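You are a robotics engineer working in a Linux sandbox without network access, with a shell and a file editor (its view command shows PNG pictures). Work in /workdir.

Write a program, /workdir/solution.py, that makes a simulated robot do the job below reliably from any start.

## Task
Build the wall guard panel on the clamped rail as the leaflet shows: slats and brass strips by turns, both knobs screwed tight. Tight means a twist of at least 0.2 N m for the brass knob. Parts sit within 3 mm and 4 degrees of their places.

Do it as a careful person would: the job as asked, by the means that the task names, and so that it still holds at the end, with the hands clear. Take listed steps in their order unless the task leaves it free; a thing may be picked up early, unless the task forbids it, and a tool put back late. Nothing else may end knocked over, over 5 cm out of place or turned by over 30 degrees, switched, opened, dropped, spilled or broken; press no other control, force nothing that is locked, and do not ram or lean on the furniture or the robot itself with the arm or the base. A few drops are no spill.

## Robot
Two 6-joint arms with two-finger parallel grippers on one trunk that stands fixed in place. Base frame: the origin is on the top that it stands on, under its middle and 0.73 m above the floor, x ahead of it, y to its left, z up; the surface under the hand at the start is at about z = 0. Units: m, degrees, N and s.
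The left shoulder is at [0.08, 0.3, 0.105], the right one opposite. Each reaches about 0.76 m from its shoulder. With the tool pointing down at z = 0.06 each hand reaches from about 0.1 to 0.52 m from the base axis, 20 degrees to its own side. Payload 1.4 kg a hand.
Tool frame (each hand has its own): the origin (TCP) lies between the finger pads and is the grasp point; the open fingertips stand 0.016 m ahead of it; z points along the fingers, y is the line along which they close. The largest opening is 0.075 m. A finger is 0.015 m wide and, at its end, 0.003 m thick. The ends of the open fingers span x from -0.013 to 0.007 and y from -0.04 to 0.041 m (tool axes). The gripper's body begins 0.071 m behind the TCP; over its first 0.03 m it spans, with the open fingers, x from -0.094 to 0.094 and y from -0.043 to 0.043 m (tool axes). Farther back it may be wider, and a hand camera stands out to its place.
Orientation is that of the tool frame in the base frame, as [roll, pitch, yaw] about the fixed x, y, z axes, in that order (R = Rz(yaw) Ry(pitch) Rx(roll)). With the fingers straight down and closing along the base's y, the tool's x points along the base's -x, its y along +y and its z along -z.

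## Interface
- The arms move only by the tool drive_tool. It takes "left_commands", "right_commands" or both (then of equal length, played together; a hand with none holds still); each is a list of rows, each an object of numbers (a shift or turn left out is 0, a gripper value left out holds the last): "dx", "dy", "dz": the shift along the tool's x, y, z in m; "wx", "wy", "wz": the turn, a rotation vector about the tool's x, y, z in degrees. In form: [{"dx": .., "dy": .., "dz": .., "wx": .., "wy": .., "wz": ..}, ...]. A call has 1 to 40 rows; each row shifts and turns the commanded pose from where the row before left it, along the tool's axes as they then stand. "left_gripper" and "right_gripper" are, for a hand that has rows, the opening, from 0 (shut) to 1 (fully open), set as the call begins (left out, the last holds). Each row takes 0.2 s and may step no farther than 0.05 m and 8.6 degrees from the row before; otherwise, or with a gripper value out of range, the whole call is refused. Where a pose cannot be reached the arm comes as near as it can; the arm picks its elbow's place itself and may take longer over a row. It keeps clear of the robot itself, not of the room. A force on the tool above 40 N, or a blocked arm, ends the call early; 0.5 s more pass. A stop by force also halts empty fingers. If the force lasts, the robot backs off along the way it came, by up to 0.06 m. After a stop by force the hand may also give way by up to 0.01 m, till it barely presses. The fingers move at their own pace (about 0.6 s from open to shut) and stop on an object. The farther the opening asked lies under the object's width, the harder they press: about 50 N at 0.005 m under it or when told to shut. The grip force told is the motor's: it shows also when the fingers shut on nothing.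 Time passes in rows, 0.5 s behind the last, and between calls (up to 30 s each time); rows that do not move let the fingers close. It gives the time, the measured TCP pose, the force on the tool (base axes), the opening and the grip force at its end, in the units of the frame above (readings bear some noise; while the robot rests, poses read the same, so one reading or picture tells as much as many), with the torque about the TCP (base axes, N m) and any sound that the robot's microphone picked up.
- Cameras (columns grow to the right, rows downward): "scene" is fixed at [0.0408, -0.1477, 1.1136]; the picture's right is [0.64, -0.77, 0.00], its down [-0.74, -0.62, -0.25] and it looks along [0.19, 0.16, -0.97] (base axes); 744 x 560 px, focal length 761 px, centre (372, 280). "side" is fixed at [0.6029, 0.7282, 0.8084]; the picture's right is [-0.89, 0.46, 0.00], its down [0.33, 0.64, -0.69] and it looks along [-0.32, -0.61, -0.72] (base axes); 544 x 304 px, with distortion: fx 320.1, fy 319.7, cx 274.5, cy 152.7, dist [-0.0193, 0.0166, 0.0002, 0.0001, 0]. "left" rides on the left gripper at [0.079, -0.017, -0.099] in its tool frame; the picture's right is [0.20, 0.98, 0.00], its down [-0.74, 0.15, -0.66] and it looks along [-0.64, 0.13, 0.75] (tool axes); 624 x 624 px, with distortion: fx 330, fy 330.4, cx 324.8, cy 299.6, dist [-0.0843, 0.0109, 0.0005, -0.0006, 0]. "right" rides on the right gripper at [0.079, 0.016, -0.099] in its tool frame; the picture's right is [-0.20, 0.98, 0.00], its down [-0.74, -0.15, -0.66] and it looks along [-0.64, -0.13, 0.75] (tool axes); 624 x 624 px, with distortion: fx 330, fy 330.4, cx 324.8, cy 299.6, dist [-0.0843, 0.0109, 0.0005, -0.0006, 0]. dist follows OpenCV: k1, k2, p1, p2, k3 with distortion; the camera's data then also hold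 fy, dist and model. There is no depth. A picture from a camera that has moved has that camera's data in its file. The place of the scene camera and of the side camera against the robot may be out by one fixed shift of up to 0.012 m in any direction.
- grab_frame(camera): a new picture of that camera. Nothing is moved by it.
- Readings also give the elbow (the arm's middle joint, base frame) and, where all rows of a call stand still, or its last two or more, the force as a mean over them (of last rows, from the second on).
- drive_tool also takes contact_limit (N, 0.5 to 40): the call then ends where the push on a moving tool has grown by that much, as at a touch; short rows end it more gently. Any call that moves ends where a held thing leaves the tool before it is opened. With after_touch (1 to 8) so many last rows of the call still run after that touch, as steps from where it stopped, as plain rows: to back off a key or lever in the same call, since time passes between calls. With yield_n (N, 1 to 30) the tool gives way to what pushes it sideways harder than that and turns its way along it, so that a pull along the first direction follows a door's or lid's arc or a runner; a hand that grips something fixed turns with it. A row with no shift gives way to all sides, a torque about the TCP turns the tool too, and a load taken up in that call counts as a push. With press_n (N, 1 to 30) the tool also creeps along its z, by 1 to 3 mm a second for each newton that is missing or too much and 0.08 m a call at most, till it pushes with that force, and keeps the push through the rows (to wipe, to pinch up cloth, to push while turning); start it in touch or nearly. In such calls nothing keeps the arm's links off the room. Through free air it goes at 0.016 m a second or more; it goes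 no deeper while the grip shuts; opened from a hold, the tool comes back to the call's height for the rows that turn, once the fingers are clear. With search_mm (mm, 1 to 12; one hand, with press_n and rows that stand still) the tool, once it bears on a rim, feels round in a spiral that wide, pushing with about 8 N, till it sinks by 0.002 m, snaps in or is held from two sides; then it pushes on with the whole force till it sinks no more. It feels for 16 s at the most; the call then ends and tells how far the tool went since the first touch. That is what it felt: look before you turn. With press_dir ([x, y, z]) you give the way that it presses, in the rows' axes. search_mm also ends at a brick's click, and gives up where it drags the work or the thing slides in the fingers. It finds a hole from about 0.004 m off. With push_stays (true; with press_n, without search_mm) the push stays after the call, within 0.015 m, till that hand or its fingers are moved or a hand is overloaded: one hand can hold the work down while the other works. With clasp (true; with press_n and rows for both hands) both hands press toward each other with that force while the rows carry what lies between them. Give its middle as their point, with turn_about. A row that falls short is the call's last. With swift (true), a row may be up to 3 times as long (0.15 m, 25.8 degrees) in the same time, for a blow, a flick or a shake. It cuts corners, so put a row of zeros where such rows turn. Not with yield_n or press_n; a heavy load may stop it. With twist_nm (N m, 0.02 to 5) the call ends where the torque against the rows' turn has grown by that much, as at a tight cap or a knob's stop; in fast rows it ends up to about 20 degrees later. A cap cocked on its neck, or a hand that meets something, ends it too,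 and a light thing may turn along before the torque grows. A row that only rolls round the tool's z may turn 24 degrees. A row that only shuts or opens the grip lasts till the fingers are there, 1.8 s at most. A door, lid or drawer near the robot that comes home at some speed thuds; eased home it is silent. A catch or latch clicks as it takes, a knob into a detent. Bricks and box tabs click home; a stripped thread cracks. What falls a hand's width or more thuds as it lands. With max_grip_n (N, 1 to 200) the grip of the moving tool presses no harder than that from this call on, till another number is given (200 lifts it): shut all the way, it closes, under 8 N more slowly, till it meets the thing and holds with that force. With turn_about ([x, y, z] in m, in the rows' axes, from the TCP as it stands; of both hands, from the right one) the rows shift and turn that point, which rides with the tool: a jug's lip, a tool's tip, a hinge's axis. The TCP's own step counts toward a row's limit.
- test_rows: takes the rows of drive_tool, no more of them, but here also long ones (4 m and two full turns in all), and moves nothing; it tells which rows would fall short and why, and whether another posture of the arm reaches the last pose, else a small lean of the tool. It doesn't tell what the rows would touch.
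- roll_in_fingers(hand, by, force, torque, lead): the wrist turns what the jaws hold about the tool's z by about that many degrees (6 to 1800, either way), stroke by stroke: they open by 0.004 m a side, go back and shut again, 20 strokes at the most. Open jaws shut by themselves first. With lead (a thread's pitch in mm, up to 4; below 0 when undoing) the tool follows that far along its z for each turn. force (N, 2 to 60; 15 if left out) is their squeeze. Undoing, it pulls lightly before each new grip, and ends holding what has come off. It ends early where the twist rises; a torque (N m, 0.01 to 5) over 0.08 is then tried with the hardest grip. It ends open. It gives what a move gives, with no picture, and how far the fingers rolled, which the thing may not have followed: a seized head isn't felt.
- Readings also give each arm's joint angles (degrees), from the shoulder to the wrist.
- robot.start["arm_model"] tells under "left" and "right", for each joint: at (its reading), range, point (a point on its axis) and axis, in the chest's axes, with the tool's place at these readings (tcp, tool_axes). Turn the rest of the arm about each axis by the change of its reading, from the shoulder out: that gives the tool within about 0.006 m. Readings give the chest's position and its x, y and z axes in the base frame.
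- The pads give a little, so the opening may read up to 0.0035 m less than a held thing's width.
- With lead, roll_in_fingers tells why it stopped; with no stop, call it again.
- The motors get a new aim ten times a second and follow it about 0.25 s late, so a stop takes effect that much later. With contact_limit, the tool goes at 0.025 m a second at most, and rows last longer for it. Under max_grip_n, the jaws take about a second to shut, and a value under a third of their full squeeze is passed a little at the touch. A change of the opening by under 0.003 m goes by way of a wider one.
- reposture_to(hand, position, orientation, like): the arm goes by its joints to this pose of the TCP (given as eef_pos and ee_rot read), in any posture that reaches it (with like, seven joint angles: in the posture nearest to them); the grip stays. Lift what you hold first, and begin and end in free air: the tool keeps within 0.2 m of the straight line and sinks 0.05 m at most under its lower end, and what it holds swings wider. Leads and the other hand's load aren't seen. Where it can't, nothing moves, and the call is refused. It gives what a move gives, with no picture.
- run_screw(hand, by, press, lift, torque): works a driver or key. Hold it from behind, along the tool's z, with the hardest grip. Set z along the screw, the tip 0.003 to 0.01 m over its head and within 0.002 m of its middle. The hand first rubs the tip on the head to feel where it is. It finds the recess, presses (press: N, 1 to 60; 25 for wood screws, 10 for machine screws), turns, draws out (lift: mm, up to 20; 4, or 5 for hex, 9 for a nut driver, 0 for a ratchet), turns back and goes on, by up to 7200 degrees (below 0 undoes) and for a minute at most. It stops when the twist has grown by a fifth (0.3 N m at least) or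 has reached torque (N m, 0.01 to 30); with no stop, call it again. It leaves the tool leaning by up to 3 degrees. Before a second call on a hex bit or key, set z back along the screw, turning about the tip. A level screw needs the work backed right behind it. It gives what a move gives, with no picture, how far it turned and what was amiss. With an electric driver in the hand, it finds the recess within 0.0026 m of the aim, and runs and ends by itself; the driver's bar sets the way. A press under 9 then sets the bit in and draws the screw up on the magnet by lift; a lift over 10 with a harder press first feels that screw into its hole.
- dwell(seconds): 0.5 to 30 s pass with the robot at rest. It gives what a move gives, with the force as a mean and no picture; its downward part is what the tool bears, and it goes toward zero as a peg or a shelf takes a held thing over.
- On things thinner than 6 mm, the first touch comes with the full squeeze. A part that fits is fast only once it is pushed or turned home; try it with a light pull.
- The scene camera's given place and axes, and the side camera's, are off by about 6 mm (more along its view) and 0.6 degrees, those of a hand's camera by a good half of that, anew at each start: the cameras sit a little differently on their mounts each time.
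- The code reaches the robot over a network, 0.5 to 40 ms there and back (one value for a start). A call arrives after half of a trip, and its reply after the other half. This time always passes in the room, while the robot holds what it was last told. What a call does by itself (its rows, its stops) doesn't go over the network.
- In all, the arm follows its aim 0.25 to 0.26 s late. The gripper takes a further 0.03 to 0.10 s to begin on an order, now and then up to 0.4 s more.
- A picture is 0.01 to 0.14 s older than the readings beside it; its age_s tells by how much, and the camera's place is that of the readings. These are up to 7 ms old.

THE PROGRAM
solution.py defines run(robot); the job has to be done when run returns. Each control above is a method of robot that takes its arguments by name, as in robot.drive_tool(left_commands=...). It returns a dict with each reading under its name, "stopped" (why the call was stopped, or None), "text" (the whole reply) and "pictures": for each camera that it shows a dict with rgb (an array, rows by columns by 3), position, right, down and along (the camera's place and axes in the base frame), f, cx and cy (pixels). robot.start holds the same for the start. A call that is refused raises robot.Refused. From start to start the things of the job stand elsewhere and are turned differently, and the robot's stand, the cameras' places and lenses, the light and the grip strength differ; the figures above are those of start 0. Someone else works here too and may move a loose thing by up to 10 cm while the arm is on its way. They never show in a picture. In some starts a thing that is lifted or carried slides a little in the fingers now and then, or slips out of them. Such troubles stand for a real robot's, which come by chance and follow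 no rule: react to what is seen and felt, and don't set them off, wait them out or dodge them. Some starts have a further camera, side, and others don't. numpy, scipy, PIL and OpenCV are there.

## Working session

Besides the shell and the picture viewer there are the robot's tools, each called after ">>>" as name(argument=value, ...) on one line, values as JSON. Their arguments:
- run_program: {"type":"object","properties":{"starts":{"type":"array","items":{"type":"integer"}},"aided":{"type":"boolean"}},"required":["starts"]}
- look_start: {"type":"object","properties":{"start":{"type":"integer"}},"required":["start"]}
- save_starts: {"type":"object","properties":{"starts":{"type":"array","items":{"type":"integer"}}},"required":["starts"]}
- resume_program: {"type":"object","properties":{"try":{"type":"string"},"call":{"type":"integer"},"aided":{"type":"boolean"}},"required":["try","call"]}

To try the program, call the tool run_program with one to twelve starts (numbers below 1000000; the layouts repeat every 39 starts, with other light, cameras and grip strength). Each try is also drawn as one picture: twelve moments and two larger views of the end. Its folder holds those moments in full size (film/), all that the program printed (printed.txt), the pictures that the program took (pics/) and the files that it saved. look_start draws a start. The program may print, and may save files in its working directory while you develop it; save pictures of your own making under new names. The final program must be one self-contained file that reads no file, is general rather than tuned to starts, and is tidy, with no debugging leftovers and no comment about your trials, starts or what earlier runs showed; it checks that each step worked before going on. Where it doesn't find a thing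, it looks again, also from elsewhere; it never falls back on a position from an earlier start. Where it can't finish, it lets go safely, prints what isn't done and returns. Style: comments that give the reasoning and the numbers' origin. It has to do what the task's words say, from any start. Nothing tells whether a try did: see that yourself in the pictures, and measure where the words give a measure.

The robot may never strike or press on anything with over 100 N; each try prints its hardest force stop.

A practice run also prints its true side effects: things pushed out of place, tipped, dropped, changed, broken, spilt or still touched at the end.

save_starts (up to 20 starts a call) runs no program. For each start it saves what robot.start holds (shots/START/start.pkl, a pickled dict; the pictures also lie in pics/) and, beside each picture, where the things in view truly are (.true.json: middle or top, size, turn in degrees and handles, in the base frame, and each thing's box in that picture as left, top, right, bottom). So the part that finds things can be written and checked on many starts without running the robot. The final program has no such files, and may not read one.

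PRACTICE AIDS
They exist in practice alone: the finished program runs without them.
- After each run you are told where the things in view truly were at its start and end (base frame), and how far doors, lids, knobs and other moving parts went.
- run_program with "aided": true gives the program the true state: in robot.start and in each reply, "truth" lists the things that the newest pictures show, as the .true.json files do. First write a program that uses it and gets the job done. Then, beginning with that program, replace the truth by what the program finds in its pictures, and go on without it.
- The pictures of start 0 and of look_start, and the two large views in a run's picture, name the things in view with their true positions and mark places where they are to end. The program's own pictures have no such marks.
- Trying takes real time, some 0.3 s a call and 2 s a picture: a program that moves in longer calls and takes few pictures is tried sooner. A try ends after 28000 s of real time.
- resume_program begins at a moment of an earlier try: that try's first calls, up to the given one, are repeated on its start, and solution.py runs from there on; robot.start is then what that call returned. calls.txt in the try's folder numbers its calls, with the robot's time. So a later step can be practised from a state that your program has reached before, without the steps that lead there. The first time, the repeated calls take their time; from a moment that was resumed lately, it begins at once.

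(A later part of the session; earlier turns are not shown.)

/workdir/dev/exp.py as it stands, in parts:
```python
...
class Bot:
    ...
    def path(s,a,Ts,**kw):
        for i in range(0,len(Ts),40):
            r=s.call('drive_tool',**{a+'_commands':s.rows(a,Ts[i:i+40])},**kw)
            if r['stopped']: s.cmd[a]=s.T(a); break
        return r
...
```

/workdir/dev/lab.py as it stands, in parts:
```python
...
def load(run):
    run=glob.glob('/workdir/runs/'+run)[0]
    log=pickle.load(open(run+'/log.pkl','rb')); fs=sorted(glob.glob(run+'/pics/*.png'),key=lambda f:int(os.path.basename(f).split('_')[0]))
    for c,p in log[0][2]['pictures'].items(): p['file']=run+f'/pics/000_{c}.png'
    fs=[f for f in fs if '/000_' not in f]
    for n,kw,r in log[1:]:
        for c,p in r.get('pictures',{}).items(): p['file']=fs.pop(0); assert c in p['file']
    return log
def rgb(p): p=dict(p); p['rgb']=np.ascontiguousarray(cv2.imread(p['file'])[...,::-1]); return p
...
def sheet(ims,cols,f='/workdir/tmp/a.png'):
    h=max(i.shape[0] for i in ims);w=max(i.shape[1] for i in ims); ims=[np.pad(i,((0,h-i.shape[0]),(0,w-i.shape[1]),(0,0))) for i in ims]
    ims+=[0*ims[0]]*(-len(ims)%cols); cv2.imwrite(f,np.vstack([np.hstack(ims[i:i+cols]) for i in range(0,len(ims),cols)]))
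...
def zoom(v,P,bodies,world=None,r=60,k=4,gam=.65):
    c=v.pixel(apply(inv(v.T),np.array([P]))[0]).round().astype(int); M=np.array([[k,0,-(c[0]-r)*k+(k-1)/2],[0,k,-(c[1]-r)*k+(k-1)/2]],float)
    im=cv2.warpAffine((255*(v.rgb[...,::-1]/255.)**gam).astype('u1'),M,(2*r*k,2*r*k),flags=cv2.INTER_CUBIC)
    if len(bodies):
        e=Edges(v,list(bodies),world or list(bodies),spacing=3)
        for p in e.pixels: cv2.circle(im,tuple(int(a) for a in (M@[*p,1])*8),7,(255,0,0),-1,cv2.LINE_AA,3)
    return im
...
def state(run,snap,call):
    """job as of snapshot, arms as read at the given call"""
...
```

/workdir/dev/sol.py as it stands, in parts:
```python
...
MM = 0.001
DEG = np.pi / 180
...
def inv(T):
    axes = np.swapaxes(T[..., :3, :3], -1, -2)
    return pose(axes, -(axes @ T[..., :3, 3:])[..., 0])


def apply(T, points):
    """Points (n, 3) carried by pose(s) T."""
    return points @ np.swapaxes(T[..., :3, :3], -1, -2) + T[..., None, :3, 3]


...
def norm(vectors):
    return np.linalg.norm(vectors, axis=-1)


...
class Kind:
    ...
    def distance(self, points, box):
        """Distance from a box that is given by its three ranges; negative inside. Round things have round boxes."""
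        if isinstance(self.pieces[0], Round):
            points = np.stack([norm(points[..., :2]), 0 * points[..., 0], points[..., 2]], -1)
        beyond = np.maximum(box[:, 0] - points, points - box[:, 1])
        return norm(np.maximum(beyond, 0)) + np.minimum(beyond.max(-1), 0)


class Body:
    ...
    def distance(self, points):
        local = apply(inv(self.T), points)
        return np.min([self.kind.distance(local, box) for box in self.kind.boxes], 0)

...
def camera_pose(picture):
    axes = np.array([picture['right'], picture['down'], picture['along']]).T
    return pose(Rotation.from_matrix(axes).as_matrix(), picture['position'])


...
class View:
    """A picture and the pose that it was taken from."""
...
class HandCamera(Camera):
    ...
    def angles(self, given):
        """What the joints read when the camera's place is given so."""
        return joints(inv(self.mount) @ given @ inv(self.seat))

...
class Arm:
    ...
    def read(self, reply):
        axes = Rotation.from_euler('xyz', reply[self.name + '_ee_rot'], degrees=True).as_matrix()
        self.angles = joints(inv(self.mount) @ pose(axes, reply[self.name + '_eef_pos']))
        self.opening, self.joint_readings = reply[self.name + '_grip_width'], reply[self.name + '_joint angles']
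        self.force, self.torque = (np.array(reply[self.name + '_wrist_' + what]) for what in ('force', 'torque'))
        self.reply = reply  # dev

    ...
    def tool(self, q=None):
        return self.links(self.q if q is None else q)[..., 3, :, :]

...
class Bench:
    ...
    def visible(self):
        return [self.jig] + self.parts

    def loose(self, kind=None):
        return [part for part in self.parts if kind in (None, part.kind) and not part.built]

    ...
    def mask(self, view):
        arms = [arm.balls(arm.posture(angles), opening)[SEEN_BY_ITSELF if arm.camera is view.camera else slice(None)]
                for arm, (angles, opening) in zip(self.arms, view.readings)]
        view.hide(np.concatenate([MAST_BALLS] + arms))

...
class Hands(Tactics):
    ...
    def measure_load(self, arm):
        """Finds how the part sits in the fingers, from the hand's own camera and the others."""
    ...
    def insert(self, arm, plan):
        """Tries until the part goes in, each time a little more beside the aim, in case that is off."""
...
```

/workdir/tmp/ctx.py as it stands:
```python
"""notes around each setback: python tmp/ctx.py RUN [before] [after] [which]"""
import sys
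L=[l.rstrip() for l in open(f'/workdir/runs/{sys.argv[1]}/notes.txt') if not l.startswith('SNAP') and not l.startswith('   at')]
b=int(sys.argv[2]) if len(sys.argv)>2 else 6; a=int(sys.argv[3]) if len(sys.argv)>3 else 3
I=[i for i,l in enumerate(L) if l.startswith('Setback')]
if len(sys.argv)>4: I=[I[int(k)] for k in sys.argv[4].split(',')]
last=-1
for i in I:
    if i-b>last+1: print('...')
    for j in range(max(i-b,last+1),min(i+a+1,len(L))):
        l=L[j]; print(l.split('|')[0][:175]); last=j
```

>>> run_program(starts=[80,84,85,95])

```text
start 80: the program ran to its end; ended at 2868 s after 1316 calls; force stops 0; side effects: none; picture: runs/025_start80/film.png
truly, at the start (base frame, m): grooved stile middle [0.241, 0.053, 0.076], turned 34.0 degrees; grooved stile middle [0.5, -0.06, 0.076], turned -118.0 degrees; teak slat middle [0.472, 0.39, 0.009], turned -14.0 degrees; brass strip middle [0.386, -0.184, 0.006], turned -9.0 degrees; teak slat middle [0.405, 0.302, 0.015], turned 0.0 degrees; brass strip middle [0.385, -0.239, 0.012], turned -1.0 degrees; teak slat middle [0.405, 0.265, 0.015], turned 0.0 degrees; brass strip middle [0.419, -0.295, 0.012], turned 1.0 degrees; teak slat middle [0.405, 0.228, 0.015], turned 0.0 degrees; brass strip middle [0.405, -0.332, 0.012], turned 0.0 degrees; teak slat middle [0.381, 0.158, 0.009], turned 0.0 degrees; brass strip middle [0.308, -0.415, 0.006], turned 156.0 degrees; top rail middle [0.172, 0.077, 0.009], turned 87.0 degrees; brass knob middle [0.299, -0.002, 0.016], turned -18.0 degrees; brass knob middle [0.284, -0.101, 0.014], turned -173.0 degrees; plate nut middle [0.425, 0.465, 0.01], turned 90.0 degrees
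truly, at the end (base frame, m): grooved stile middle [0.425, -0.14, 0.1], turned 90.0 degrees; grooved stile middle [0.425, 0.11, 0.1], turned -90.0 degrees; teak slat middle [0.425, -0.016, 0.123], turned -90.0 degrees; brass strip middle [0.425, -0.015, 0.138], turned -90.0 degrees; teak slat middle [0.425, -0.015, 0.093], turned -90.0 degrees; brass strip middle [0.425, -0.015, 0.048], turned 90.0 degrees; teak slat middle [0.425, -0.016, 0.063], turned -90.0 degrees; brass strip middle [0.425, -0.014, 0.108], turned 90.0 degrees; teak slat middle [0.425, -0.015, 0.033], turned -90.0 degrees; brass strip middle [0.425, -0.015, 0.078], turned 90.0 degrees; teak slat middle [0.425, -0.015, 0.153], turned -90.0 degrees; brass strip middle [0.426, -0.014, 0.168], turned -90.0 degrees; top rail middle [0.425, -0.014, 0.184], turned 90.0 degrees; brass knob middle [0.425, -0.143, 0.203], turned 62.0 degrees; brass knob middle [0.425, 0.113, 0.203], turned -30.0 degrees; plate nut middle [0.345, 0.465, 0.01], turned 90.0 degrees
Setback: something holds the right arm back
   at 133
Setback: something holds the left arm back
   at 200
Setback: something holds the left arm back
   at 266
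   STOP 846 stopped in row 9 (right hand): the held thing left the tool; the commanded pose is now the measured one
Setback: the right arm: stopped in row 9 (right hand): the held thing left the tool; the commanded pose is now the measured one
   at 846
The left hand has tightened a knob to 0.49 N m.
The right hand has tightened a knob to 0.40 N m.
The left hand has tightened a knob to 0.44 N m.
The panel is built, and both knobs are tight.
END 1316 2868.1 360 503 392 MB

start 84: the program ran to its end; ended at 2250 s after 1095 calls; force stops 0; side effects: none; picture: runs/025_start84/film.png
truly, at the start (base frame, m): grooved stile middle [0.479, 0.088, 0.056], turned -84.0 degrees; grooved stile middle [0.209, 0.265, 0.076], turned 89.0 degrees; teak slat middle [0.441, 0.389, 0.009], turned -4.0 degrees; brass strip middle [0.346, -0.193, 0.006], turned 0.0 degrees; teak slat middle [0.355, 0.302, 0.015], turned 0.0 degrees; brass strip middle [0.358, -0.332, 0.012], turned 179.0 degrees; teak slat middle [0.355, 0.265, 0.015], turned 0.0 degrees; brass strip middle [0.355, -0.295, 0.012], turned 0.0 degrees; teak slat middle [0.355, 0.228, 0.015], turned 0.0 degrees; brass strip middle [0.352, -0.429, 0.006], turned -175.0 degrees; teak slat middle [0.355, 0.191, 0.015], turned 0.0 degrees; brass strip middle [0.355, -0.369, 0.012], turned 0.0 degrees; top rail middle [0.132, -0.019, 0.009], turned -107.0 degrees; brass knob middle [0.311, 0.098, 0.01], turned -57.0 degrees; brass knob middle [0.284, -0.024, 0.014], turned -90.0 degrees; plate nut middle [0.375, 0.465, 0.01], turned 90.0 degrees
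truly, at the end (base frame, m): grooved stile middle [0.375, 0.11, 0.1], turned -90.0 degrees; grooved stile middle [0.375, -0.14, 0.1], turned 90.0 degrees; teak slat middle [0.375, -0.015, 0.153], turned -90.0 degrees; brass strip middle [0.375, -0.014, 0.108], turned 90.0 degrees; teak slat middle [0.375, -0.015, 0.123], turned -90.0 degrees; brass strip middle [0.375, -0.015, 0.078], turned -90.0 degrees; teak slat middle [0.375, -0.014, 0.093], turned -90.0 degrees; brass strip middle [0.375, -0.015, 0.048], turned 90.0 degrees; teak slat middle [0.375, -0.015, 0.063], turned -90.0 degrees; brass strip middle [0.375, -0.014, 0.138], turned -90.0 degrees; teak slat middle [0.375, -0.014, 0.033], turned -90.0 degrees; brass strip middle [0.375, -0.015, 0.168], turned 90.0 degrees; top rail middle [0.375, -0.016, 0.184], turned -90.0 degrees; brass knob middle [0.375, -0.143, 0.203], turned 15.0 degrees; brass knob middle [0.375, 0.113, 0.203], turned -92.0 degrees; plate nut middle [0.295, 0.465, 0.01], turned 90.0 degrees
Setback: the right arm cannot reach that far
   at 261
The left hand has tightened a knob to 0.46 N m.
   STOP 1048 stopped in row 15 (right hand): the held thing left the tool; the commanded pose is now the measured one
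   STOP 1056 stopped in row 11 (right hand): the held thing left the tool; the commanded pose is now the measured one
The right hand has tightened a knob to 0.42 N m.
The left hand has tightened a knob to 0.54 N m.
The panel is built, and both knobs are tight.
END 1095 2249.6 265 262 393 MB

start 85: the program ran to its end; ended at 2786 s after 1288 calls; force stops 0; side effects: none; picture: runs/025_start85/film.png
truly, at the start (base frame, m): grooved stile middle [0.221, 0.19, 0.076], turned -151.0 degrees; grooved stile middle [0.474, -0.083, 0.032], turned 73.0 degrees; teak slat middle [0.43, 0.381, 0.005], turned 166.0 degrees; brass strip middle [0.429, -0.196, 0.006], turned -5.0 degrees; teak slat middle [0.405, 0.302, 0.015], turned 0.0 degrees; brass strip middle [0.405, -0.258, 0.012], turned 0.0 degrees; teak slat middle [0.405, 0.265, 0.015], turned 0.0 degrees; brass strip middle [0.405, -0.295, 0.012], turned 0.0 degrees; teak slat middle [0.401, 0.158, 0.009], turned -4.0 degrees; brass strip middle [0.478, -0.412, 0.006], turned 2.0 degrees; teak slat middle [0.405, 0.191, 0.015], turned 0.0 degrees; brass strip middle [0.415, -0.358, 0.012], turned 7.0 degrees; top rail middle [0.144, -0.009, 0.009], turned -115.0 degrees; brass knob middle [0.306, 0.0, 0.016], turned 91.0 degrees; brass knob middle [0.31, -0.045, 0.016], turned 90.0 degrees; plate nut middle [0.425, 0.465, 0.01], turned 90.0 degrees
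truly, at the end (base frame, m): grooved stile middle [0.425, -0.14, 0.1], turned 90.0 degrees; grooved stile middle [0.425, 0.11, 0.1], turned -90.0 degrees; teak slat middle [0.425, -0.014, 0.093], turned -90.0 degrees; brass strip middle [0.425, -0.015, 0.108], turned 90.0 degrees; teak slat middle [0.425, -0.015, 0.153], turned -90.0 degrees; brass strip middle [0.425, -0.014, 0.048], turned 90.0 degrees; teak slat middle [0.425, -0.015, 0.033], turned -90.0 degrees; brass strip middle [0.425, -0.015, 0.078], turned 90.0 degrees; teak slat middle [0.425, -0.015, 0.123], turned -90.0 degrees; brass strip middle [0.425, -0.015, 0.168], turned 90.0 degrees; teak slat middle [0.425, -0.014, 0.063], turned -90.0 degrees; brass strip middle [0.425, -0.014, 0.138], turned 90.0 degrees; top rail middle [0.424, -0.014, 0.185], turned -90.0 degrees; brass knob middle [0.326, -0.022, 0.016], turned 94.0 degrees; brass knob middle [0.425, 0.113, 0.203], turned 168.0 degrees; leaflet middle [0.657, -0.013, 0.133], turned -91.0 degrees
   STOP 81 stopped in row 17 (right hand): the arm was blocked; the commanded pose is now the measured one
   STOP 236 stopped in row 8 (right hand): the held thing left the tool; the commanded pose is now the measured one
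Setback: the right arm: stopped in row 8 (right hand): the held thing left the tool; the commanded pose is now the measured one
   at 236
Setback: the left arm finds no free way
   at 370
Setback: the slat is not where it was
   at 442
   STOP 592 stopped in row 19 (right hand): the arm was blocked; the commanded pose is now the measured one
   STOP 602 stopped in row 9 (left hand): the held thing left the tool; the commanded pose is now the measured one
Setback: the left arm: stopped in row 9 (left hand): the held thing left the tool; the commanded pose is now the measured one
   at 602
   STOP 723 stopped in row 9 (right hand): the held thing left the tool; the commanded pose is now the measured one
Setback: the right arm: stopped in row 9 (right hand): the held thing left the tool; the commanded pose is now the measured one
   at 723
   STOP 989 stopped in row 9 (right hand): the held thing left the tool; the commanded pose is now the measured one
Setback: the right arm: stopped in row 9 (right hand): the held thing left the tool; the commanded pose is now the measured one
   at 989
The left hand has tightened a knob to 0.40 N m.
   STOP 1288 stopped in row 8 (right hand): the held thing left the tool; the commanded pose is now the measured one
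Setback: the right arm: stopped in row 8 (right hand): the held thing left the tool; the commanded pose is now the measured one
   at 1288
END 1288 2785.9 399 654 390 MB

start 95: the program ran to its end; ended at 2989 s after 1390 calls; force stops 0; side effects: none; picture: runs/025_start95/film.png
truly, at the start (base frame, m): grooved stile middle [0.47, -0.071, 0.076], turned 167.0 degrees; grooved stile middle [0.493, -0.493, 0.076], turned -84.0 degrees; teak slat middle [0.57, 0.359, 0.009], turned 0.0 degrees; brass strip middle [0.386, -0.227, 0.005], turned -10.0 degrees; teak slat middle [0.313, 0.271, 0.015], turned -1.0 degrees; brass strip middle [0.405, -0.308, 0.012], turned 0.0 degrees; teak slat middle [0.405, 0.215, 0.015], turned 0.0 degrees; brass strip middle [0.405, -0.345, 0.012], turned 0.0 degrees; teak slat middle [0.405, 0.178, 0.015], turned 0.0 degrees; brass strip middle [0.405, -0.382, 0.012], turned 0.0 degrees; teak slat middle [0.405, 0.141, 0.015], turned 0.0 degrees; brass strip middle [0.428, -0.426, 0.01], turned 8.0 degrees; top rail middle [0.221, -0.067, 0.009], turned -85.0 degrees; brass knob middle [0.371, 0.067, 0.01], turned 74.0 degrees; brass knob middle [0.362, -0.102, 0.01], turned 114.0 degrees; plate nut middle [0.425, 0.415, 0.01], turned 90.0 degrees
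truly, at the end (base frame, m): grooved stile middle [0.425, 0.059, 0.1], turned -89.0 degrees; grooved stile middle [0.425, -0.19, 0.1], turned 90.0 degrees; teak slat middle [0.425, -0.065, 0.153], turned -90.0 degrees; brass strip middle [0.425, -0.065, 0.048], turned -90.0 degrees; teak slat middle [0.425, -0.066, 0.033], turned -90.0 degrees; brass strip middle [0.425, -0.066, 0.078], turned 90.0 degrees; teak slat middle [0.425, -0.066, 0.123], turned -90.0 degrees; brass strip middle [0.425, -0.065, 0.108], turned 90.0 degrees; teak slat middle [0.426, -0.065, 0.093], turned -90.0 degrees; brass strip middle [0.425, -0.065, 0.138], turned 90.0 degrees; teak slat middle [0.425, -0.066, 0.063], turned 90.0 degrees; brass strip middle [0.425, -0.066, 0.168], turned 90.0 degrees; top rail middle [0.426, -0.064, 0.184], turned -90.0 degrees; brass knob middle [0.425, -0.193, 0.203], turned 117.0 degrees; brass knob middle [0.425, 0.063, 0.203], turned 154.0 degrees; plate nut middle [0.345, 0.415, 0.01], turned 90.0 degrees
The right hand has tightened a knob to 0.54 N m.
Setback: the knob does not take the thread
   at 969
Setback: the knob does not take the thread
   at 1124
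The left hand has tightened a knob to 0.56 N m.
The right hand has tightened a knob to 0.40 N m.
The panel is built, and both knobs are tight.
END 1390 2989.3 373 436 388 MB
```

```bash
cd /workdir; echo ==80; python tmp/ctx.py 025_start80 5 1; echo ==84; python tmp/ctx.py 025_start84 8 1
```

```text
==80
...
 114  266s down  [-0.5 -0.6  0.   0.4 -0.2  3.5] l w35.7 g8 F[ 0.3  0.3 -0.7] T[ 1  1 -2] 24.90 0
 115  268s down  [-0.3 -0.6 -0.   1.2 -0.8  3.6] l w35.7 g8 F[-0.6  0.6 -0.5] T[ 3  2 -1] 1.70 0
 119  273s seat  l w46.0 g0 F[-0.3  0.2  0.2] T[ 0 -4  1] 0.95/240 e1.00/40 [-0.1  0.3  0.2 -0.3 -1.2  0.6] l0.1 r0.2
 125  320s take  stile [-185.   68.   76.] r1.9(t15/15 u12 w28 fall0) 0.94/237 e1.00/81 [-0.   0.   0.3 -0.   0.4 -0.2] r1.3
 130  332s RELAX [-0.3  3.1  1.7] [-2.2 -0.   0.1]
Setback: something holds the right arm back
 187  438s again 
 187  438s found 15 0
 192  492s take  stile [-184.   68.   76.] l1.9(t5/5 u12 w28 fall0) 0.91/365 e0.97/64 [ 0.1 -0.1 -0.3  0.3 -0.2 -0.2] l1.1
 198  506s RELAX [0.  3.2 2.6] [-1.5  3.2  0.5]
Setback: something holds the left arm back
 253  606s again 
 253  606s found 15 0
 258  649s take  stile [-183.   68.   76.] l1.9(t10/10 u12 w28 fall0) 0.91/231 e0.95/81 [-0.   0.  -0.1  0.6 -0.2 -0.1] l1.0
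 263  661s RELAX [-0.1  2.9  2.5] [-2.4 -2.6 -0.5]
Setback: something holds the left arm back
 320  766s again ('stile', '0.22/1455 e0.39/330') 
...
 829 1724s down  [-0.1 -0.1  0.1 -0.4  1.2  2.1] l w9.1 g54 F[ 1.1 -0.4  2.1] T[15  2  0] 0.49 0
 833 1728s seat  l w20.1 g0 F[-0.9 -0.4  0. ] T[-2  2  0] 0.94/220 e0.76/3 [ 0.2 -0.6  0.   0.5 -0.  -1.5] l2.5 r0.8
 840 1778s take  brass strip [-115. -402.    6.] r7.0(t6/0 u0 w10 fall0) 0.94/198 e1.00/3 [-0.   0.   0.1  0.6 -0.2  0.3] r1.1
 845 1787s grip  r w9.1 g55 F[-0.3  0.6 -0.2] T[2 1 3]
   STOP 846 stopped in row 9 (right hand): the held thing left the tool; the commanded pose is now the measured one
Setback: the right arm: stopped in row 9 (right hand): the held thing left the tool; the commanded pose is now the measured one
 902 1889s again 
==84
...
 236  520s wide  0.76 0.50 0.57/63 e0.00/3 [ 4.9  0.2  8.2 13.5 -9.4 -8.1]
 236  520s seat  l w20.1 g0 F[-1.   0.1 -0.5] T[3 1 2] 0.57/63 e0.00/3 [ 0.2 -0.3 -0.1  0.2 -0.4 -0.4] l1.0 r0.7
 243  541s take  brass strip [ -21. -355.   11.] r5.4(t30/30 u53 w10 fall3) 0.88/109 e1.00/3 [-0.  -0.   0.2  0.4 -0.1  0.2] r0.4
 246  547s grip  r w8.9 g53 F[ 1.1 -0.6  1.5] T[1 3 2]
 252  557s load  r w8.9 g53 F[1.2 0.4 0.3] T[ 4  0 -2] 0.94/203 e0.96/18 [-0.4 -0.3 -0.5 -1.2 -0.7  1.9] r0.6 l0.9 s1.8
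 261  568s wide  0.80 0.82 0.89/204 e0.88/17 [ 0.2 -7.6 -0.2 -0.2  1.5 -1.5]
 261  568s load  r w8.9 g53 F[ 0.6  0.7 -1.5] T[7 1 3] 0.89/204 e0.88/17 [ 0.2 -7.6 -0.2 -0.2  1.5 -1.5] r1.1 l1.0 s1.0
 261  568s lined [ 2.2  2.2 -2.   1.4  2.2 -0.9]
Setback: the right arm cannot reach that far
 267  577s load  r w8.9 g53 F[-0.6  0.1 -1.2] T[ 5 -3  0] 0.87/173 e0.88/16 [ 0.1  0.2  0.1  0.1 -0.5  0.5] r0.9 l1.3 s1.0
```

```bash
cd /workdir; echo ==85; python tmp/ctx.py 025_start85 4 3
```

```text
==85
...
 225  480s seat  l w20.0 g0 F[-0.5  1.4 -0.8] T[ 0 -2  4] 0.89/242 e0.64/6 [ 0.1 -0.3  0.1  0.4 -0.  -0.1] l0.6 r1.4
 232  527s take  brass strip [ -11. -345.   11.] r9.6(t1/0 u0 w10 fall0) 0.93/202 e1.00/3 [ 0.  -0.1  0.2  0.6 -0.3 -0.1] r0.8
 235  534s grip  r w9.2 g51 F[0.6 0.7 1.1] T[  1   3 -15]
   STOP 236 stopped in row 8 (right hand): the held thing left the tool; the commanded pose is now the measured one
Setback: the right arm: stopped in row 8 (right hand): the held thing left the tool; the commanded pose is now the measured one
 293  658s again 
 293  658s found 15 0
 297  700s take  brass strip [ -21. -244.   11.] r9.6(t5/0 u0 w10 fall0) 0.93/182 e1.00/2 [ 0.  -0.1  0.2  0.1 -0.5 -0.1] r0.8
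...
 360  828s take  slat [-19. 317.  15.] l4.7(t45/45 u62 w10 fall0) 0.91/104 e0.00/0 [-0.1  0.2 -0.1 -0.2 -0.7  0.4] l1.4
 363  834s grip  l w9.2 g50 F[0.2 1.4 0.5] T[ 3  2 -2]
 369  844s wide  0.67 0.78 0.85/281 e0.82/25 [ -3.9 -10.8   1.9   2.1  -2.3  -4.5]
 369  844s load  l w9.2 g51 F[-2.9  2.2 -2.1] T[-1  0  0] 0.85/281 e0.82/25 [ -3.9 -10.8   1.9   2.1  -2.3  -4.5] l1.6 r0.5 s3.0
Setback: the left arm finds no free way
 376  855s load  l w9.2 g51 F[-1.2  0.8 -0.6] T[ 1 -2 -3] 0.85/172 e1.00/16 [-0.8  0.2 -0.5 -0.8  0.4  0.7] l1.2 r0.9 s2.9
 382  866s load  l w9.2 g51 F[-1.8 -1.3 -0.3] T[ 3 -2 -2] 0.85/100 e1.00/6 [-0.3  1.  -0.   0.4 -2.  -1.5] l0.9 r0.8 s0.6
 384  872s set   [-0.2 -0.2  0.2  0.4  0.3  2.7] l w9.2 g51 F[-1.5 -0.7  2.5] T[ 1 33 -5]
 438  986s again ('slat', '0.48/1210 e0.45/76') 
 438  986s found 15 ('slat', [402.0, 305.0, 16.0], [0.49, 0.83], '0.83/1246 e0.91/91') 0
 442 1023s take  slat [-20. 319.  16.] l3.7(t2/90 u16 w18 fall13) 0.62/207 e0.67/6 [-0.  0. -0.  0.  0.  0.] l0.7
Setback: the slat is not where it was
 496 1139s again 
 496 1139s found 15 0
 500 1160s take  slat [-19. 206.  15.] l4.8(t45/45 u62 w10 fall0) 0.88/81 e0.00/0 [ 0.   0.  -0.   0.2 -0.9  0.3] l0.2
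...
   STOP 592 stopped in row 19 (right hand): the arm was blocked; the commanded pose is now the measured one
 596 1353s take  slat [-20. 318.  14.] l4.4(t40/90 u2 w18 fall13) 0.89/174 e0.49/17 [ 0.   0.3  0.2  0.6 -1.   0.5] l0.9
 601 1362s grip  l w18.2 g51 F[ 0.5  0.6 -0.1] T[-1 -2  0]
   STOP 602 stopped in row 9 (left hand): the held thing left the tool; the commanded pose is now the measured one
Setback: the left arm: stopped in row 9 (left hand): the held thing left the tool; the commanded pose is now the measured one
 659 1482s again 
 659 1482s found 15 0
 663 1500s take  slat [  8. 397.   4.] l4.5(t1/90 u0 w18 fall9) 0.95/200 e1.00/6 [ 0.   0.1 -0.1  0.7  0.4  0.4] l0.9
...
 715 1580s seat  l w21.9 g0 F[-0.6  0.  -0.8] T[-1 -4  2] 0.92/295 e0.30/2 [ 0.1  0.1 -0.2 -0.4  0.  -0.2] l2.5 r0.3
 719 1592s take  brass strip [ -10. -345.   11.] r6.5(t40/40 u46 w10 fall13) 0.85/101 e0.97/14 [ 0.   0.1 -0.2  1.  -0.3  0.2] r0.6
 722 1598s grip  r w9.0 g51 F[-1.1 -0.4 -0.6] T[ 2 -5  3]
   STOP 723 stopped in row 9 (right hand): the held thing left the tool; the commanded pose is now the measured one
Setback: the right arm: stopped in row 9 (right hand): the held thing left the tool; the commanded pose is now the measured one
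 734 1622s RELAX [ 2.9  0.7 -0.3] [0.2 2.5 2.1]
 783 1722s again 
 783 1722s found 15 0
...
 978 2084s seat  r w20.0 g0 F[ 0.4  0.9 -1.3] T[0 2 0] 0.79/240 e0.84/10 [ 0.5 -0.1 -0.2 -0.6  0.5  0.9] r0.5 l1.4
 984 2102s take  brass strip [   4. -348.    7.] r3.5(t34/35 u3 w10 fall0) 0.95/181 e0.97/15 [ 0.2 -0.   0.3  0.8  2.4  0.4] r1.1
 988 2110s grip  r w9.0 g51 F[0.6 0.3 1.1] T[-4  6 -1]
   STOP 989 stopped in row 9 (right hand): the held thing left the tool; the commanded pose is now the measured one
Setback: the right arm: stopped in row 9 (right hand): the held thing left the tool; the commanded pose is now the measured one
1048 2236s again 
1048 2236s found 15 0
1052 2252s take  brass strip [   2. -347.    7.] r6.3(t41/40 u56 w10 fall3) 0.79/149 e0.00/0 [ 0.  -0.  -0.3 -0.5  0.3  0.1] r0.9
...
The left hand has tightened a knob to 0.40 N m.
1278 2767s take  knob [-119.   16.   16.] r3.1(t40/40 u1 w26 fall0) 0.80/80 e0.00/0 [-0.  -0.   0.   0.1  0.9  0.3] r0.3
1286 2780s grip  r w26.0 g50 F[-0.3  0.7  0.5] T[-4 -3  1]
   STOP 1288 stopped in row 8 (right hand): the held thing left the tool; the commanded pose is now the measured one
Setback: the right arm: stopped in row 8 (right hand): the held thing left the tool; the commanded pose is now the measured one
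END 1288 2785.9 399 654 390 MB
```

```bash
cd /workdir; cat >> dev/lab.py <<'E'
def views_at(job,log,calls):
    V=[]
    for i in calls:
        (c,p),=log[i][2]['pictures'].items(); cam={c.name:c for c in job.fixed+[a.camera for a in job.arms]}[c]; p=rgb(p)
        for a in job.arms:
            if a.camera is cam: a.angles=cam.angles(camera_pose(p))
        v=View(cam,p); v.readings=[(a.angles,a.opening) for a in job.arms]; job.mask(v); V.append(v)
    return V
def loadcase(run,grip,call,side):
    """job with the part in the hand as gripped at call grip, and the three views that end at call"""
    d=glob.glob('/workdir/runs/'+run)[0]; snap=max(n for n in (int(f.split('snap')[-1][:-4]) for f in glob.glob(d+'/snap*.pkl')) if n<grip)
    job,_=state(run,snap,grip); log=load(run); arm=job.arms[side]; tool=arm.tool()
    part=min(job.loose(),key=lambda p:p.distance(tool[None,:3,3])[0]); arm.load,arm.hold=part,inv(tool)@part.T
    for n,kw,r in log[grip:call+1]:
        if 'left_eef_pos' in r:
            for a in job.arms: a.read(r)
    V=views_at(job,log,range(call-2,call+1)); part.T=arm.tool()@arm.hold
    return job,arm,V,log
E
cat > tmp/z3.py <<'E'
import sys; sys.path.insert(0,'/workdir/dev')
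from lab import *
sol.note=lambda t,*a:print(t,*[np.r_[x[:3]/DEG,x[3:]/MM] if isinstance(x,np.ndarray) else x for x in a if isinstance(x,(str,float,np.ndarray))])
ims=[]
for run,g,c,s in (('025_start84',246,261,1),('025_start85',363,369,0)):
    job,arm,V,log=loadcase(run,g,c,s); it=iter(V); job.picture=lambda cam:next(it)
    T0=arm.load.T; job.measure_load(arm); T1=arm.load.T
    e=apply(T1,np.array([[.1,0,0],[-.1,0,0]])); P=e[np.argmin(norm(e-V[0].T[:3,3]))]; Q=e[np.argmin(norm(e-V[1].T[:3,3]))]
    ims+=[zoom(V[0],arm.tool()[:3,3]*.5+.5*P,[arm.load],job.visible(),r=110,k=3),zoom(V[0],arm.tool()[:3,3]*.5+.5*P,[],r=110,k=3),zoom(V[1],Q,[arm.load],job.visible(),r=66,k=5)]
sheet(ims,3)
E
python tmp/z3.py; python tmp/calls.py 025_start84 247 262 | cut -c1-150
```

```text
wide 0.7983509232771382 0.8382125369161286 0.91/209 e0.92/14 [ 0.11 -4.75 -0.22 -1.8   2.21  1.53]
load 0.91/209 e0.92/14 [ 0.11 -4.75 -0.22 -1.8   2.21  1.53]
wide 0.6787823155519899 0.7322818586655162 0.80/280 e0.77/24 [ -3.66 -13.45   2.05   2.1   -1.28  -4.42]
load 0.80/280 e0.77/24 [ -3.66 -13.45   2.05   2.1   -1.28  -4.42]
247 550s drive r 11 q [-11.8  -0.4 120.2  29.2  -4.  -11. ] lag [ 0.2 -0.2 -0.3 -0.2  0.3  0.1] p [ 401. -368.   71.] F [-0.3 -0.3 -1.2] w8.9  
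248 554s drive r 15 q [ 21.6  -3.2  80.   62.4 -12.5   0.2] lag [ 0.2  0.1 -0.1 -0.4 -0.1  0.3] p [ 373. -137.  275.] F [ 0.4 -0.5 -0.2] w8.9  
249 557s drive r 13 q [ 45.   22.7  59.9  70.6 -24.6 -38.9] lag [ 0.2  0.5 -0.4 -0.1 -0.1  0.1] p [335.  37. 213.] F [1.2 0.4 0.3] w8.9  
250 grab_frame {'camera': 'right'}
251 grab_frame {'camera': 'left'}
252 grab_frame {'camera': 'scene'}
253 561s drive r 11 q [ 41.6  31.7  46.7  76.4 -26.  -42.6] lag [-0.3  0.3 -0.3  0.  -0.8 -0.1] p [372.  38. 210.] F [-3.3 -2.3 -2.4] w8.9  
254 562s drive r 4 q [ 41.2  31.8  46.6  76.5 -27.  -43. ] lag [-0.   0.2 -0.3  0.1 -0.2  0.1] p [373.  38. 210.] F [ 0.  -0.4 -0.4] w8.9  
255 563s drive r 4 q [ 41.1  32.   45.5  77.5 -27.  -43. ] lag [ 0.1 -0.2  0.8 -0.9  0.1  0.4] p [372.  37. 213.] F [2.  1.1 1.2] w8.9  
256 565s drive r 6 q [ 41.3  31.9  46.8  76.6 -26.9 -42.6] lag [ 0.1 -0.6  0.4 -0.7  0.4  0.2] p [372.  38. 208.] F [0.7 0.2 1.3] w8.9  
257 567s drive r 5 q [ 41.3  31.8  46.7  76.6 -26.8 -42.8] lag [ 0.1 -0.6  0.2 -0.6  0.4  0.2] p [372.  38. 209.] F [-0.1  0.4 -1.5] w8.9  
258 568s drive r 5 q [ 41.3  31.8  46.3  76.8 -26.8 -42.8] lag [ 0.1 -0.7  0.4 -0.7  0.5  0.2] p [372.  38. 212.] F [ 0.6  0.7 -1.5] w8.9  
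259 grab_frame {'camera': 'right'}
260 grab_frame {'camera': 'left'}
261 grab_frame {'camera': 'scene'}
262 570s drive r 2 q [ 41.3  31.8  46.2  76.9 -26.8 -42.8] lag [ 0.1 -0.7  0.5 -0.8  0.5  0.2] p [372.  38. 212.] F [ 0.7 -0.6 -0.2] w8.9  
```

View /workdir/tmp/a.png

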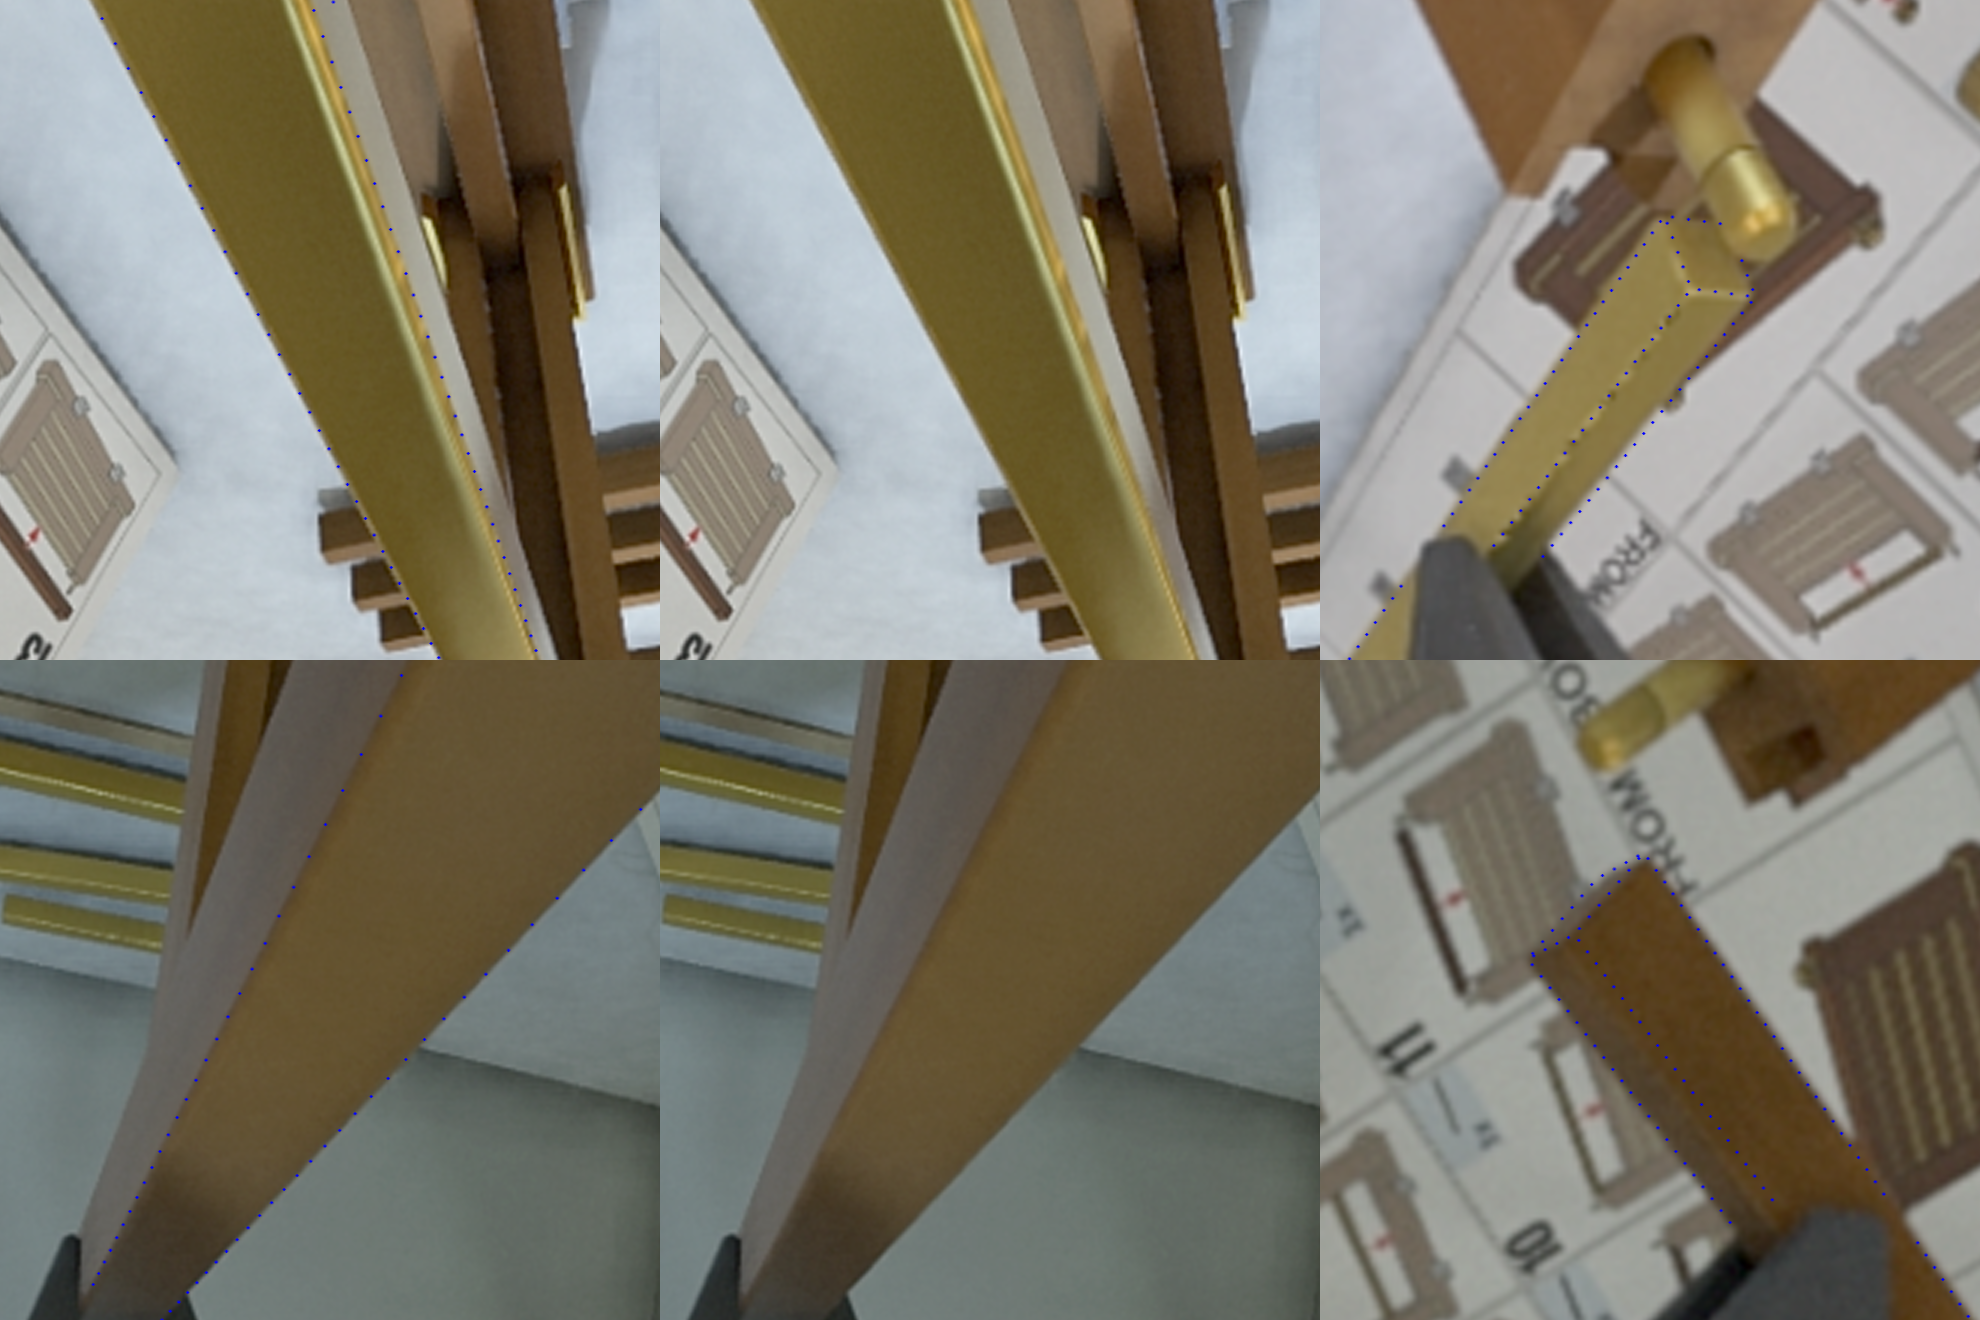

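```bash
cd /workdir; python tmp/ctx.py 025_start95 42 8 0 | cut -c1-140; echo; grep -a -A14 "^1[12][0-9][0-9] .* take " runs/025_start95/notes.txt | tail -17 | cut -c1-140
```

```text
...
The right hand has tightened a knob to 0.54 N m.
 887 1794s take  knob [-62. -37.  10.] l3.3(t40/40 u1 w26 fall0) 0.75/86 e0.00/0 [-0.   0.   0.   1.1  0.5  0.3] l2.1
 891 1801s grip  l w25.5 g50 F[-0.1 -0.1 -0.1] T[-2  1  1]
 898 1812s wide  0.76 0.49 0.46/116 e0.00/0 [  0.3 -27.   -4.8  14.6   7.7  -4.4]
 898 1812s load  l w25.5 g50 F[-0.4  0.9 -1.9] T[ 1 -2  1] 0.46/116 e0.00/0 [-0.2  1.2 -0.  -2.8 -1.1  0.6] l1.1 r2.0 s2.1
 903 1817s load  l w25.5 g50 F[ 0.1 -0.6  0.3] T[0 1 0] 0.77/84 e0.00/0 [-0.   0.4 -0.  -3.9 -1.1  0.9] l1.2 r2.0 s2.1
 903 1817s lined [-4.6 -1.   0.9]
 911 1825s load  l w25.5 g50 F[-1.2 -0.1 -1.7] T[ 0 -1 -1] 0.76/83 e0.00/0 [-0.1 -0.   0.  -1.4 -1.3  0.3] l0.8 r2.0 s2.2
 911 1825s lined [-1.7 -1.2  0.5]
 914 1831s tip   [-0.8 -1.1 -0.   0.5 -0.2  9.4] l w25.5 g50 F[ 0.2 -0.3  1.8] T[1 7 2]
 915 1839s turn  [-0.7 -2.2  0.3  3.1 -1.7  9.3] l w25.5 g50 F[-0.8 -1.   0.5] T[-1 -2  2]
 916 1842s pull  [ 0.1 -0.4 -0.3  0.4 -0.4 11.9] l w25.5 g50 F[-0.2  0.3 -1.6] T[-2 -1  2]
 922 1853s wide  0.80 0.74 0.71/68 e0.00/0 [-2.2  1.2 13.3  4.8  2.9 -1.8]
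 922 1853s load  l w25.5 g50 F[-0.4 -0.6  0.1] T[0 5 2] 0.71/68 e0.00/0 [-0.  -0.3 -0.  -0.9 -0.2  0.1] l1.1 r1.9 s2.1
 922 1853s lined [-0.9 -0.4 -1.1]
 925 1860s tip   [-1.1 -1.5 -0.   0.2 -1.  11.1] l w25.5 g50 F[-1.6  1.8  1.6] T[ 2  6 -2]
 926 1868s turn  [-0.9 -0.9 -0.   1.8 -5.4  2.3] l w25.5 g50 F[-0.4 -1.8 -0.5] T[-1 -1  1]
 927 1871s pull  [-0.  -0.2 -0.1 -0.3 -0.5 12.2] l w25.5 g50 F[-2.4  1.  -1.5] T[-1  3 -2]
 934 1883s wide  0.80 0.70 0.67/78 e0.00/0 [-0.6 -2.2  8.   8.2  4.4 -1.7]
 934 1883s load  l w25.5 g50 F[-2.   1.8 -2.4] T[-2 -2  1] 0.67/78 e0.00/0 [ 0.  -0.9 -0.  -0.1 -0.  -0. ] l1.6 r1.8 s2.1
 934 1883s lined [-0.5 -0.4 -1.1]
 937 1891s tip   [-1.7 -1.9 -0.1  0.7 -0.4 13.2] l w25.5 g50 F[-1.3 -0.6  4.2] T[-1  6  2]
 938 1898s turn  [-1.  -1.2 -0.2  2.8 -3.5  2.7] l w25.5 g50 F[-0.5 -1.1 -0.7] T[-1 -2 -3]
 939 1901s pull  [-0.1 -0.4 -0.3 -0.4  0.1 12.2] l w25.5 g49 F[ 0.1 -0.2 -1.7] T[1 0 3]
 945 1912s wide  0.80 0.57 0.54/85 e0.00/0 [-1.9 -5.7 -0.4 15.1  9.6 -3.2]
 945 1912s load  l w25.5 g49 F[ 0.3  0.7 -0.4] T[-1  1 -2] 0.54/85 e0.00/0 [-0.1  0.1 -0.  -0.1  0.5  0.5] l1.5 r1.7 s2.4
 945 1912s lined [-0.7  0.3 -0.7]
 947 1918s tip   [-1.4 -2.2  0.2  0.4  1.  15.4] l w25.5 g50 F[-0.1  0.2  4. ] T[ 0  6 -1]
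 948 1925s turn  [-2.  -3.2 -0.3  3.  -3.6 15.5] l w25.5 g50 F[-1.   0.5  1.9] T[4 1 3]
 949 1928s pull  [-0.  -0.3 -0.  -1.6  0.3 12.7] l w25.5 g50 F[-0.9  0.2 -0.6] T[ 0  2 -4]
 954 1938s wide  0.80 0.63 0.60/79 e0.00/0 [-1.1 -4.2  0.  10.9  7.5 -2.6]
 954 1938s load  l w25.5 g50 F[-0.6 -0.2 -1.3] T[ 0  3 -1] 0.60/79 e0.00/0 [-0.1  0.3 -0.   0.1  0.1 -0. ] l1.5 r1.7 s2.3
 954 1938s lined [-0.3  0.4 -1.3]
 956 1944s tip   [-1.4 -2.6  0.1  0.3  0.1 17.5] l w25.5 g50 F[-1.3  0.   3. ] T[ 0  9 -3]
 957 1952s turn  [-0.9 -2.1 -0.1  3.  -4.6  6.9] l w25.5 g49 F[-0.5  0.  -0.3] T[-1 -4  0]
 958 1955s pull  [-0.1 -0.2  0.  -0.6 -0.5 12.3] l w25.5 g49 F[-0.3  0.5 -1.1] T[ 0 -2  0]
 963 1965s wide  0.83 0.58 0.55/74 e0.00/0 [-0.6 -3.7 -3.5 13.3  5.5 -2.5]
 963 1965s load  l w25.5 g49 F[ 0.7 -1.   0.3] T[-1  2  2] 0.55/74 e0.00/0 [-0.1 -0.4 -0.  -0.6 -1.1 -0.1] l1.0 r1.6 s2.2
 963 1965s lined [-1.  -1.6 -0.7]
 966 1973s tip   [-1.8 -2.4 -0.3  0.4 -0.2 19.5] l w25.5 g49 F[-1.1 -0.4  4.7] T[ 2  5 -2]
 967 1981s turn  [-1.5 -2.5 -0.1  4.5 -4.2  8.6] l w25.5 g49 F[-0.5 -0.3  1. ] T[-2  2  6]
 968 1984s pull  [ 0.2  0.1  0.  -0.5  0.3 10.3] l w25.5 g50 F[-0.6  0.5 -0.8] T[3 0 1]
Setback: the knob does not take the thread
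 975 1999s load  l w25.5 g49 F[-0.6  0.4 -1.2] T[-5 -3  1] 0.74/87 e0.00/0 [ 0.1 -0.4 -0.  -0.8 -0.1  0.9] l1.0 r1.1 s2.4
 981 2008s load  l w25.5 g49 F[ 0.7  0.5 -0.8] T[1 0 5] 0.79/91 e0.00/0 [ 0.  -0.5  0.  -0.8 -0.2  0.2] l1.7 r1.0 s4.8
 984 2015s set   [-0.1  0.2  0.2  0.7  0.   1.1] l w25.5 g50 F[ 0.5 -0.2  0.2] T[ 2 -1  2]
1041 2120s again 
1041 2120s found 15 0
1046 2137s take  knob [-51. -33.  10.] l3.4(t40/40 u1 w26 fall0) 0.74/86 e0.00/0 [0.  0.  0.  0.7 0.3 0.1] l0.9
1051 2147s grip  l w25.8 g50 F[-0.5  1.   0.4] T[-1 -2  0]
1058 2157s wide  0.79 0.62 0.59/70 e0.00/0 [ 2.8 -3.6  6.4  3.3  1.7 -0.2]

1199 2494s take  knob [-36. 160.  10.] l3.3(t40/40 u1 w26 fall0) 0.78/78 e0.00/0 [ 0.   0.   0.   1.  -1.4  0.3] l0.5
1203 2501s grip  l w25.5 g50 F[ 0.   1.3 -0.1] T[ 1 -4 -1]
1210 2512s load  l w25.5 g50 F[-0.1  1.   0.4] T[ 0  9 -1] 0.74/145 e0.00/0 [-0.3  1.7  0.1 -0.4  1.7  0.3] l1.5 r1.2 s1.8
1215 2518s load  l w25.5 g50 F[ 0.3  0.1 -1.4] T[-7  3  3] 0.75/124 e0.00/0 [ 0.3 -0.9 -0.1  0.4 -0.9 -0.6] l0.9 r1.2 s1.8
1215 2518s lined [ 0.1 -0.9 -2.4]
1217 2523s tip   [-0.5 -1.2  0.1  0.9 -0.4  7.5] l w25.5 g50 F[ 0.4 -1.1  2.4] T[4 3 0]
1218 2530s turn  [-0.7 -1.1  0.3  0.6 -2.8  7. ] l w25.5 g49 F[-1.6  1.   0.7] T[ 0 -4  4]
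1219 2533s pull  [ 0.  -0.1  0.  -0.2 -0.2 12.7] l w25.5 g50 F[-0.1 -0.2 -0.2] T[ 4 -2  2]
1224 2543s load  l w25.5 g51 F[ 1.2 -0.1 -0.4] T[-2  2 -3] 0.75/131 e0.00/0 [-0.  -0.1  0.  -0.1  0.1 -0.1] l1.1 r1.2 s1.8
1224 2543s lined [-0.5 -0.6 -0.5]
1227 2549s tip   [-1.1 -1.1 -0.2  0.5 -0.5  9.3] l w25.5 g50 F[0.4 0.3 2.5] T[ 0  0 -1]
1228 2557s turn  [-1.  -1.8  0.1  1.  -2.6  9.1] l w25.5 g50 F[-0.4 -0.2  1.7] T[-2 -6  4]
1229 2560s pull  [-0.1 -0.5 -0.  -0.9  0.2 13.7] l w25.5 g50 F[-0.5 -0.4 -1.2] T[ 2 -1 -3]
1234 2570s wide  0.83 0.79 0.76/129 e0.00/0 [-0.4 -1.2  2.5  0.6  0.5 -0.3]
1234 2570s load  l w25.5 g50 F[ 0.4 -0.4 -0.5] T[ 0 -1 -2] 0.76/129 e0.00/0 [-0.1  0.6  0.   0.4  0.5 -0.5] l1.6 r1.1 s1.8
```

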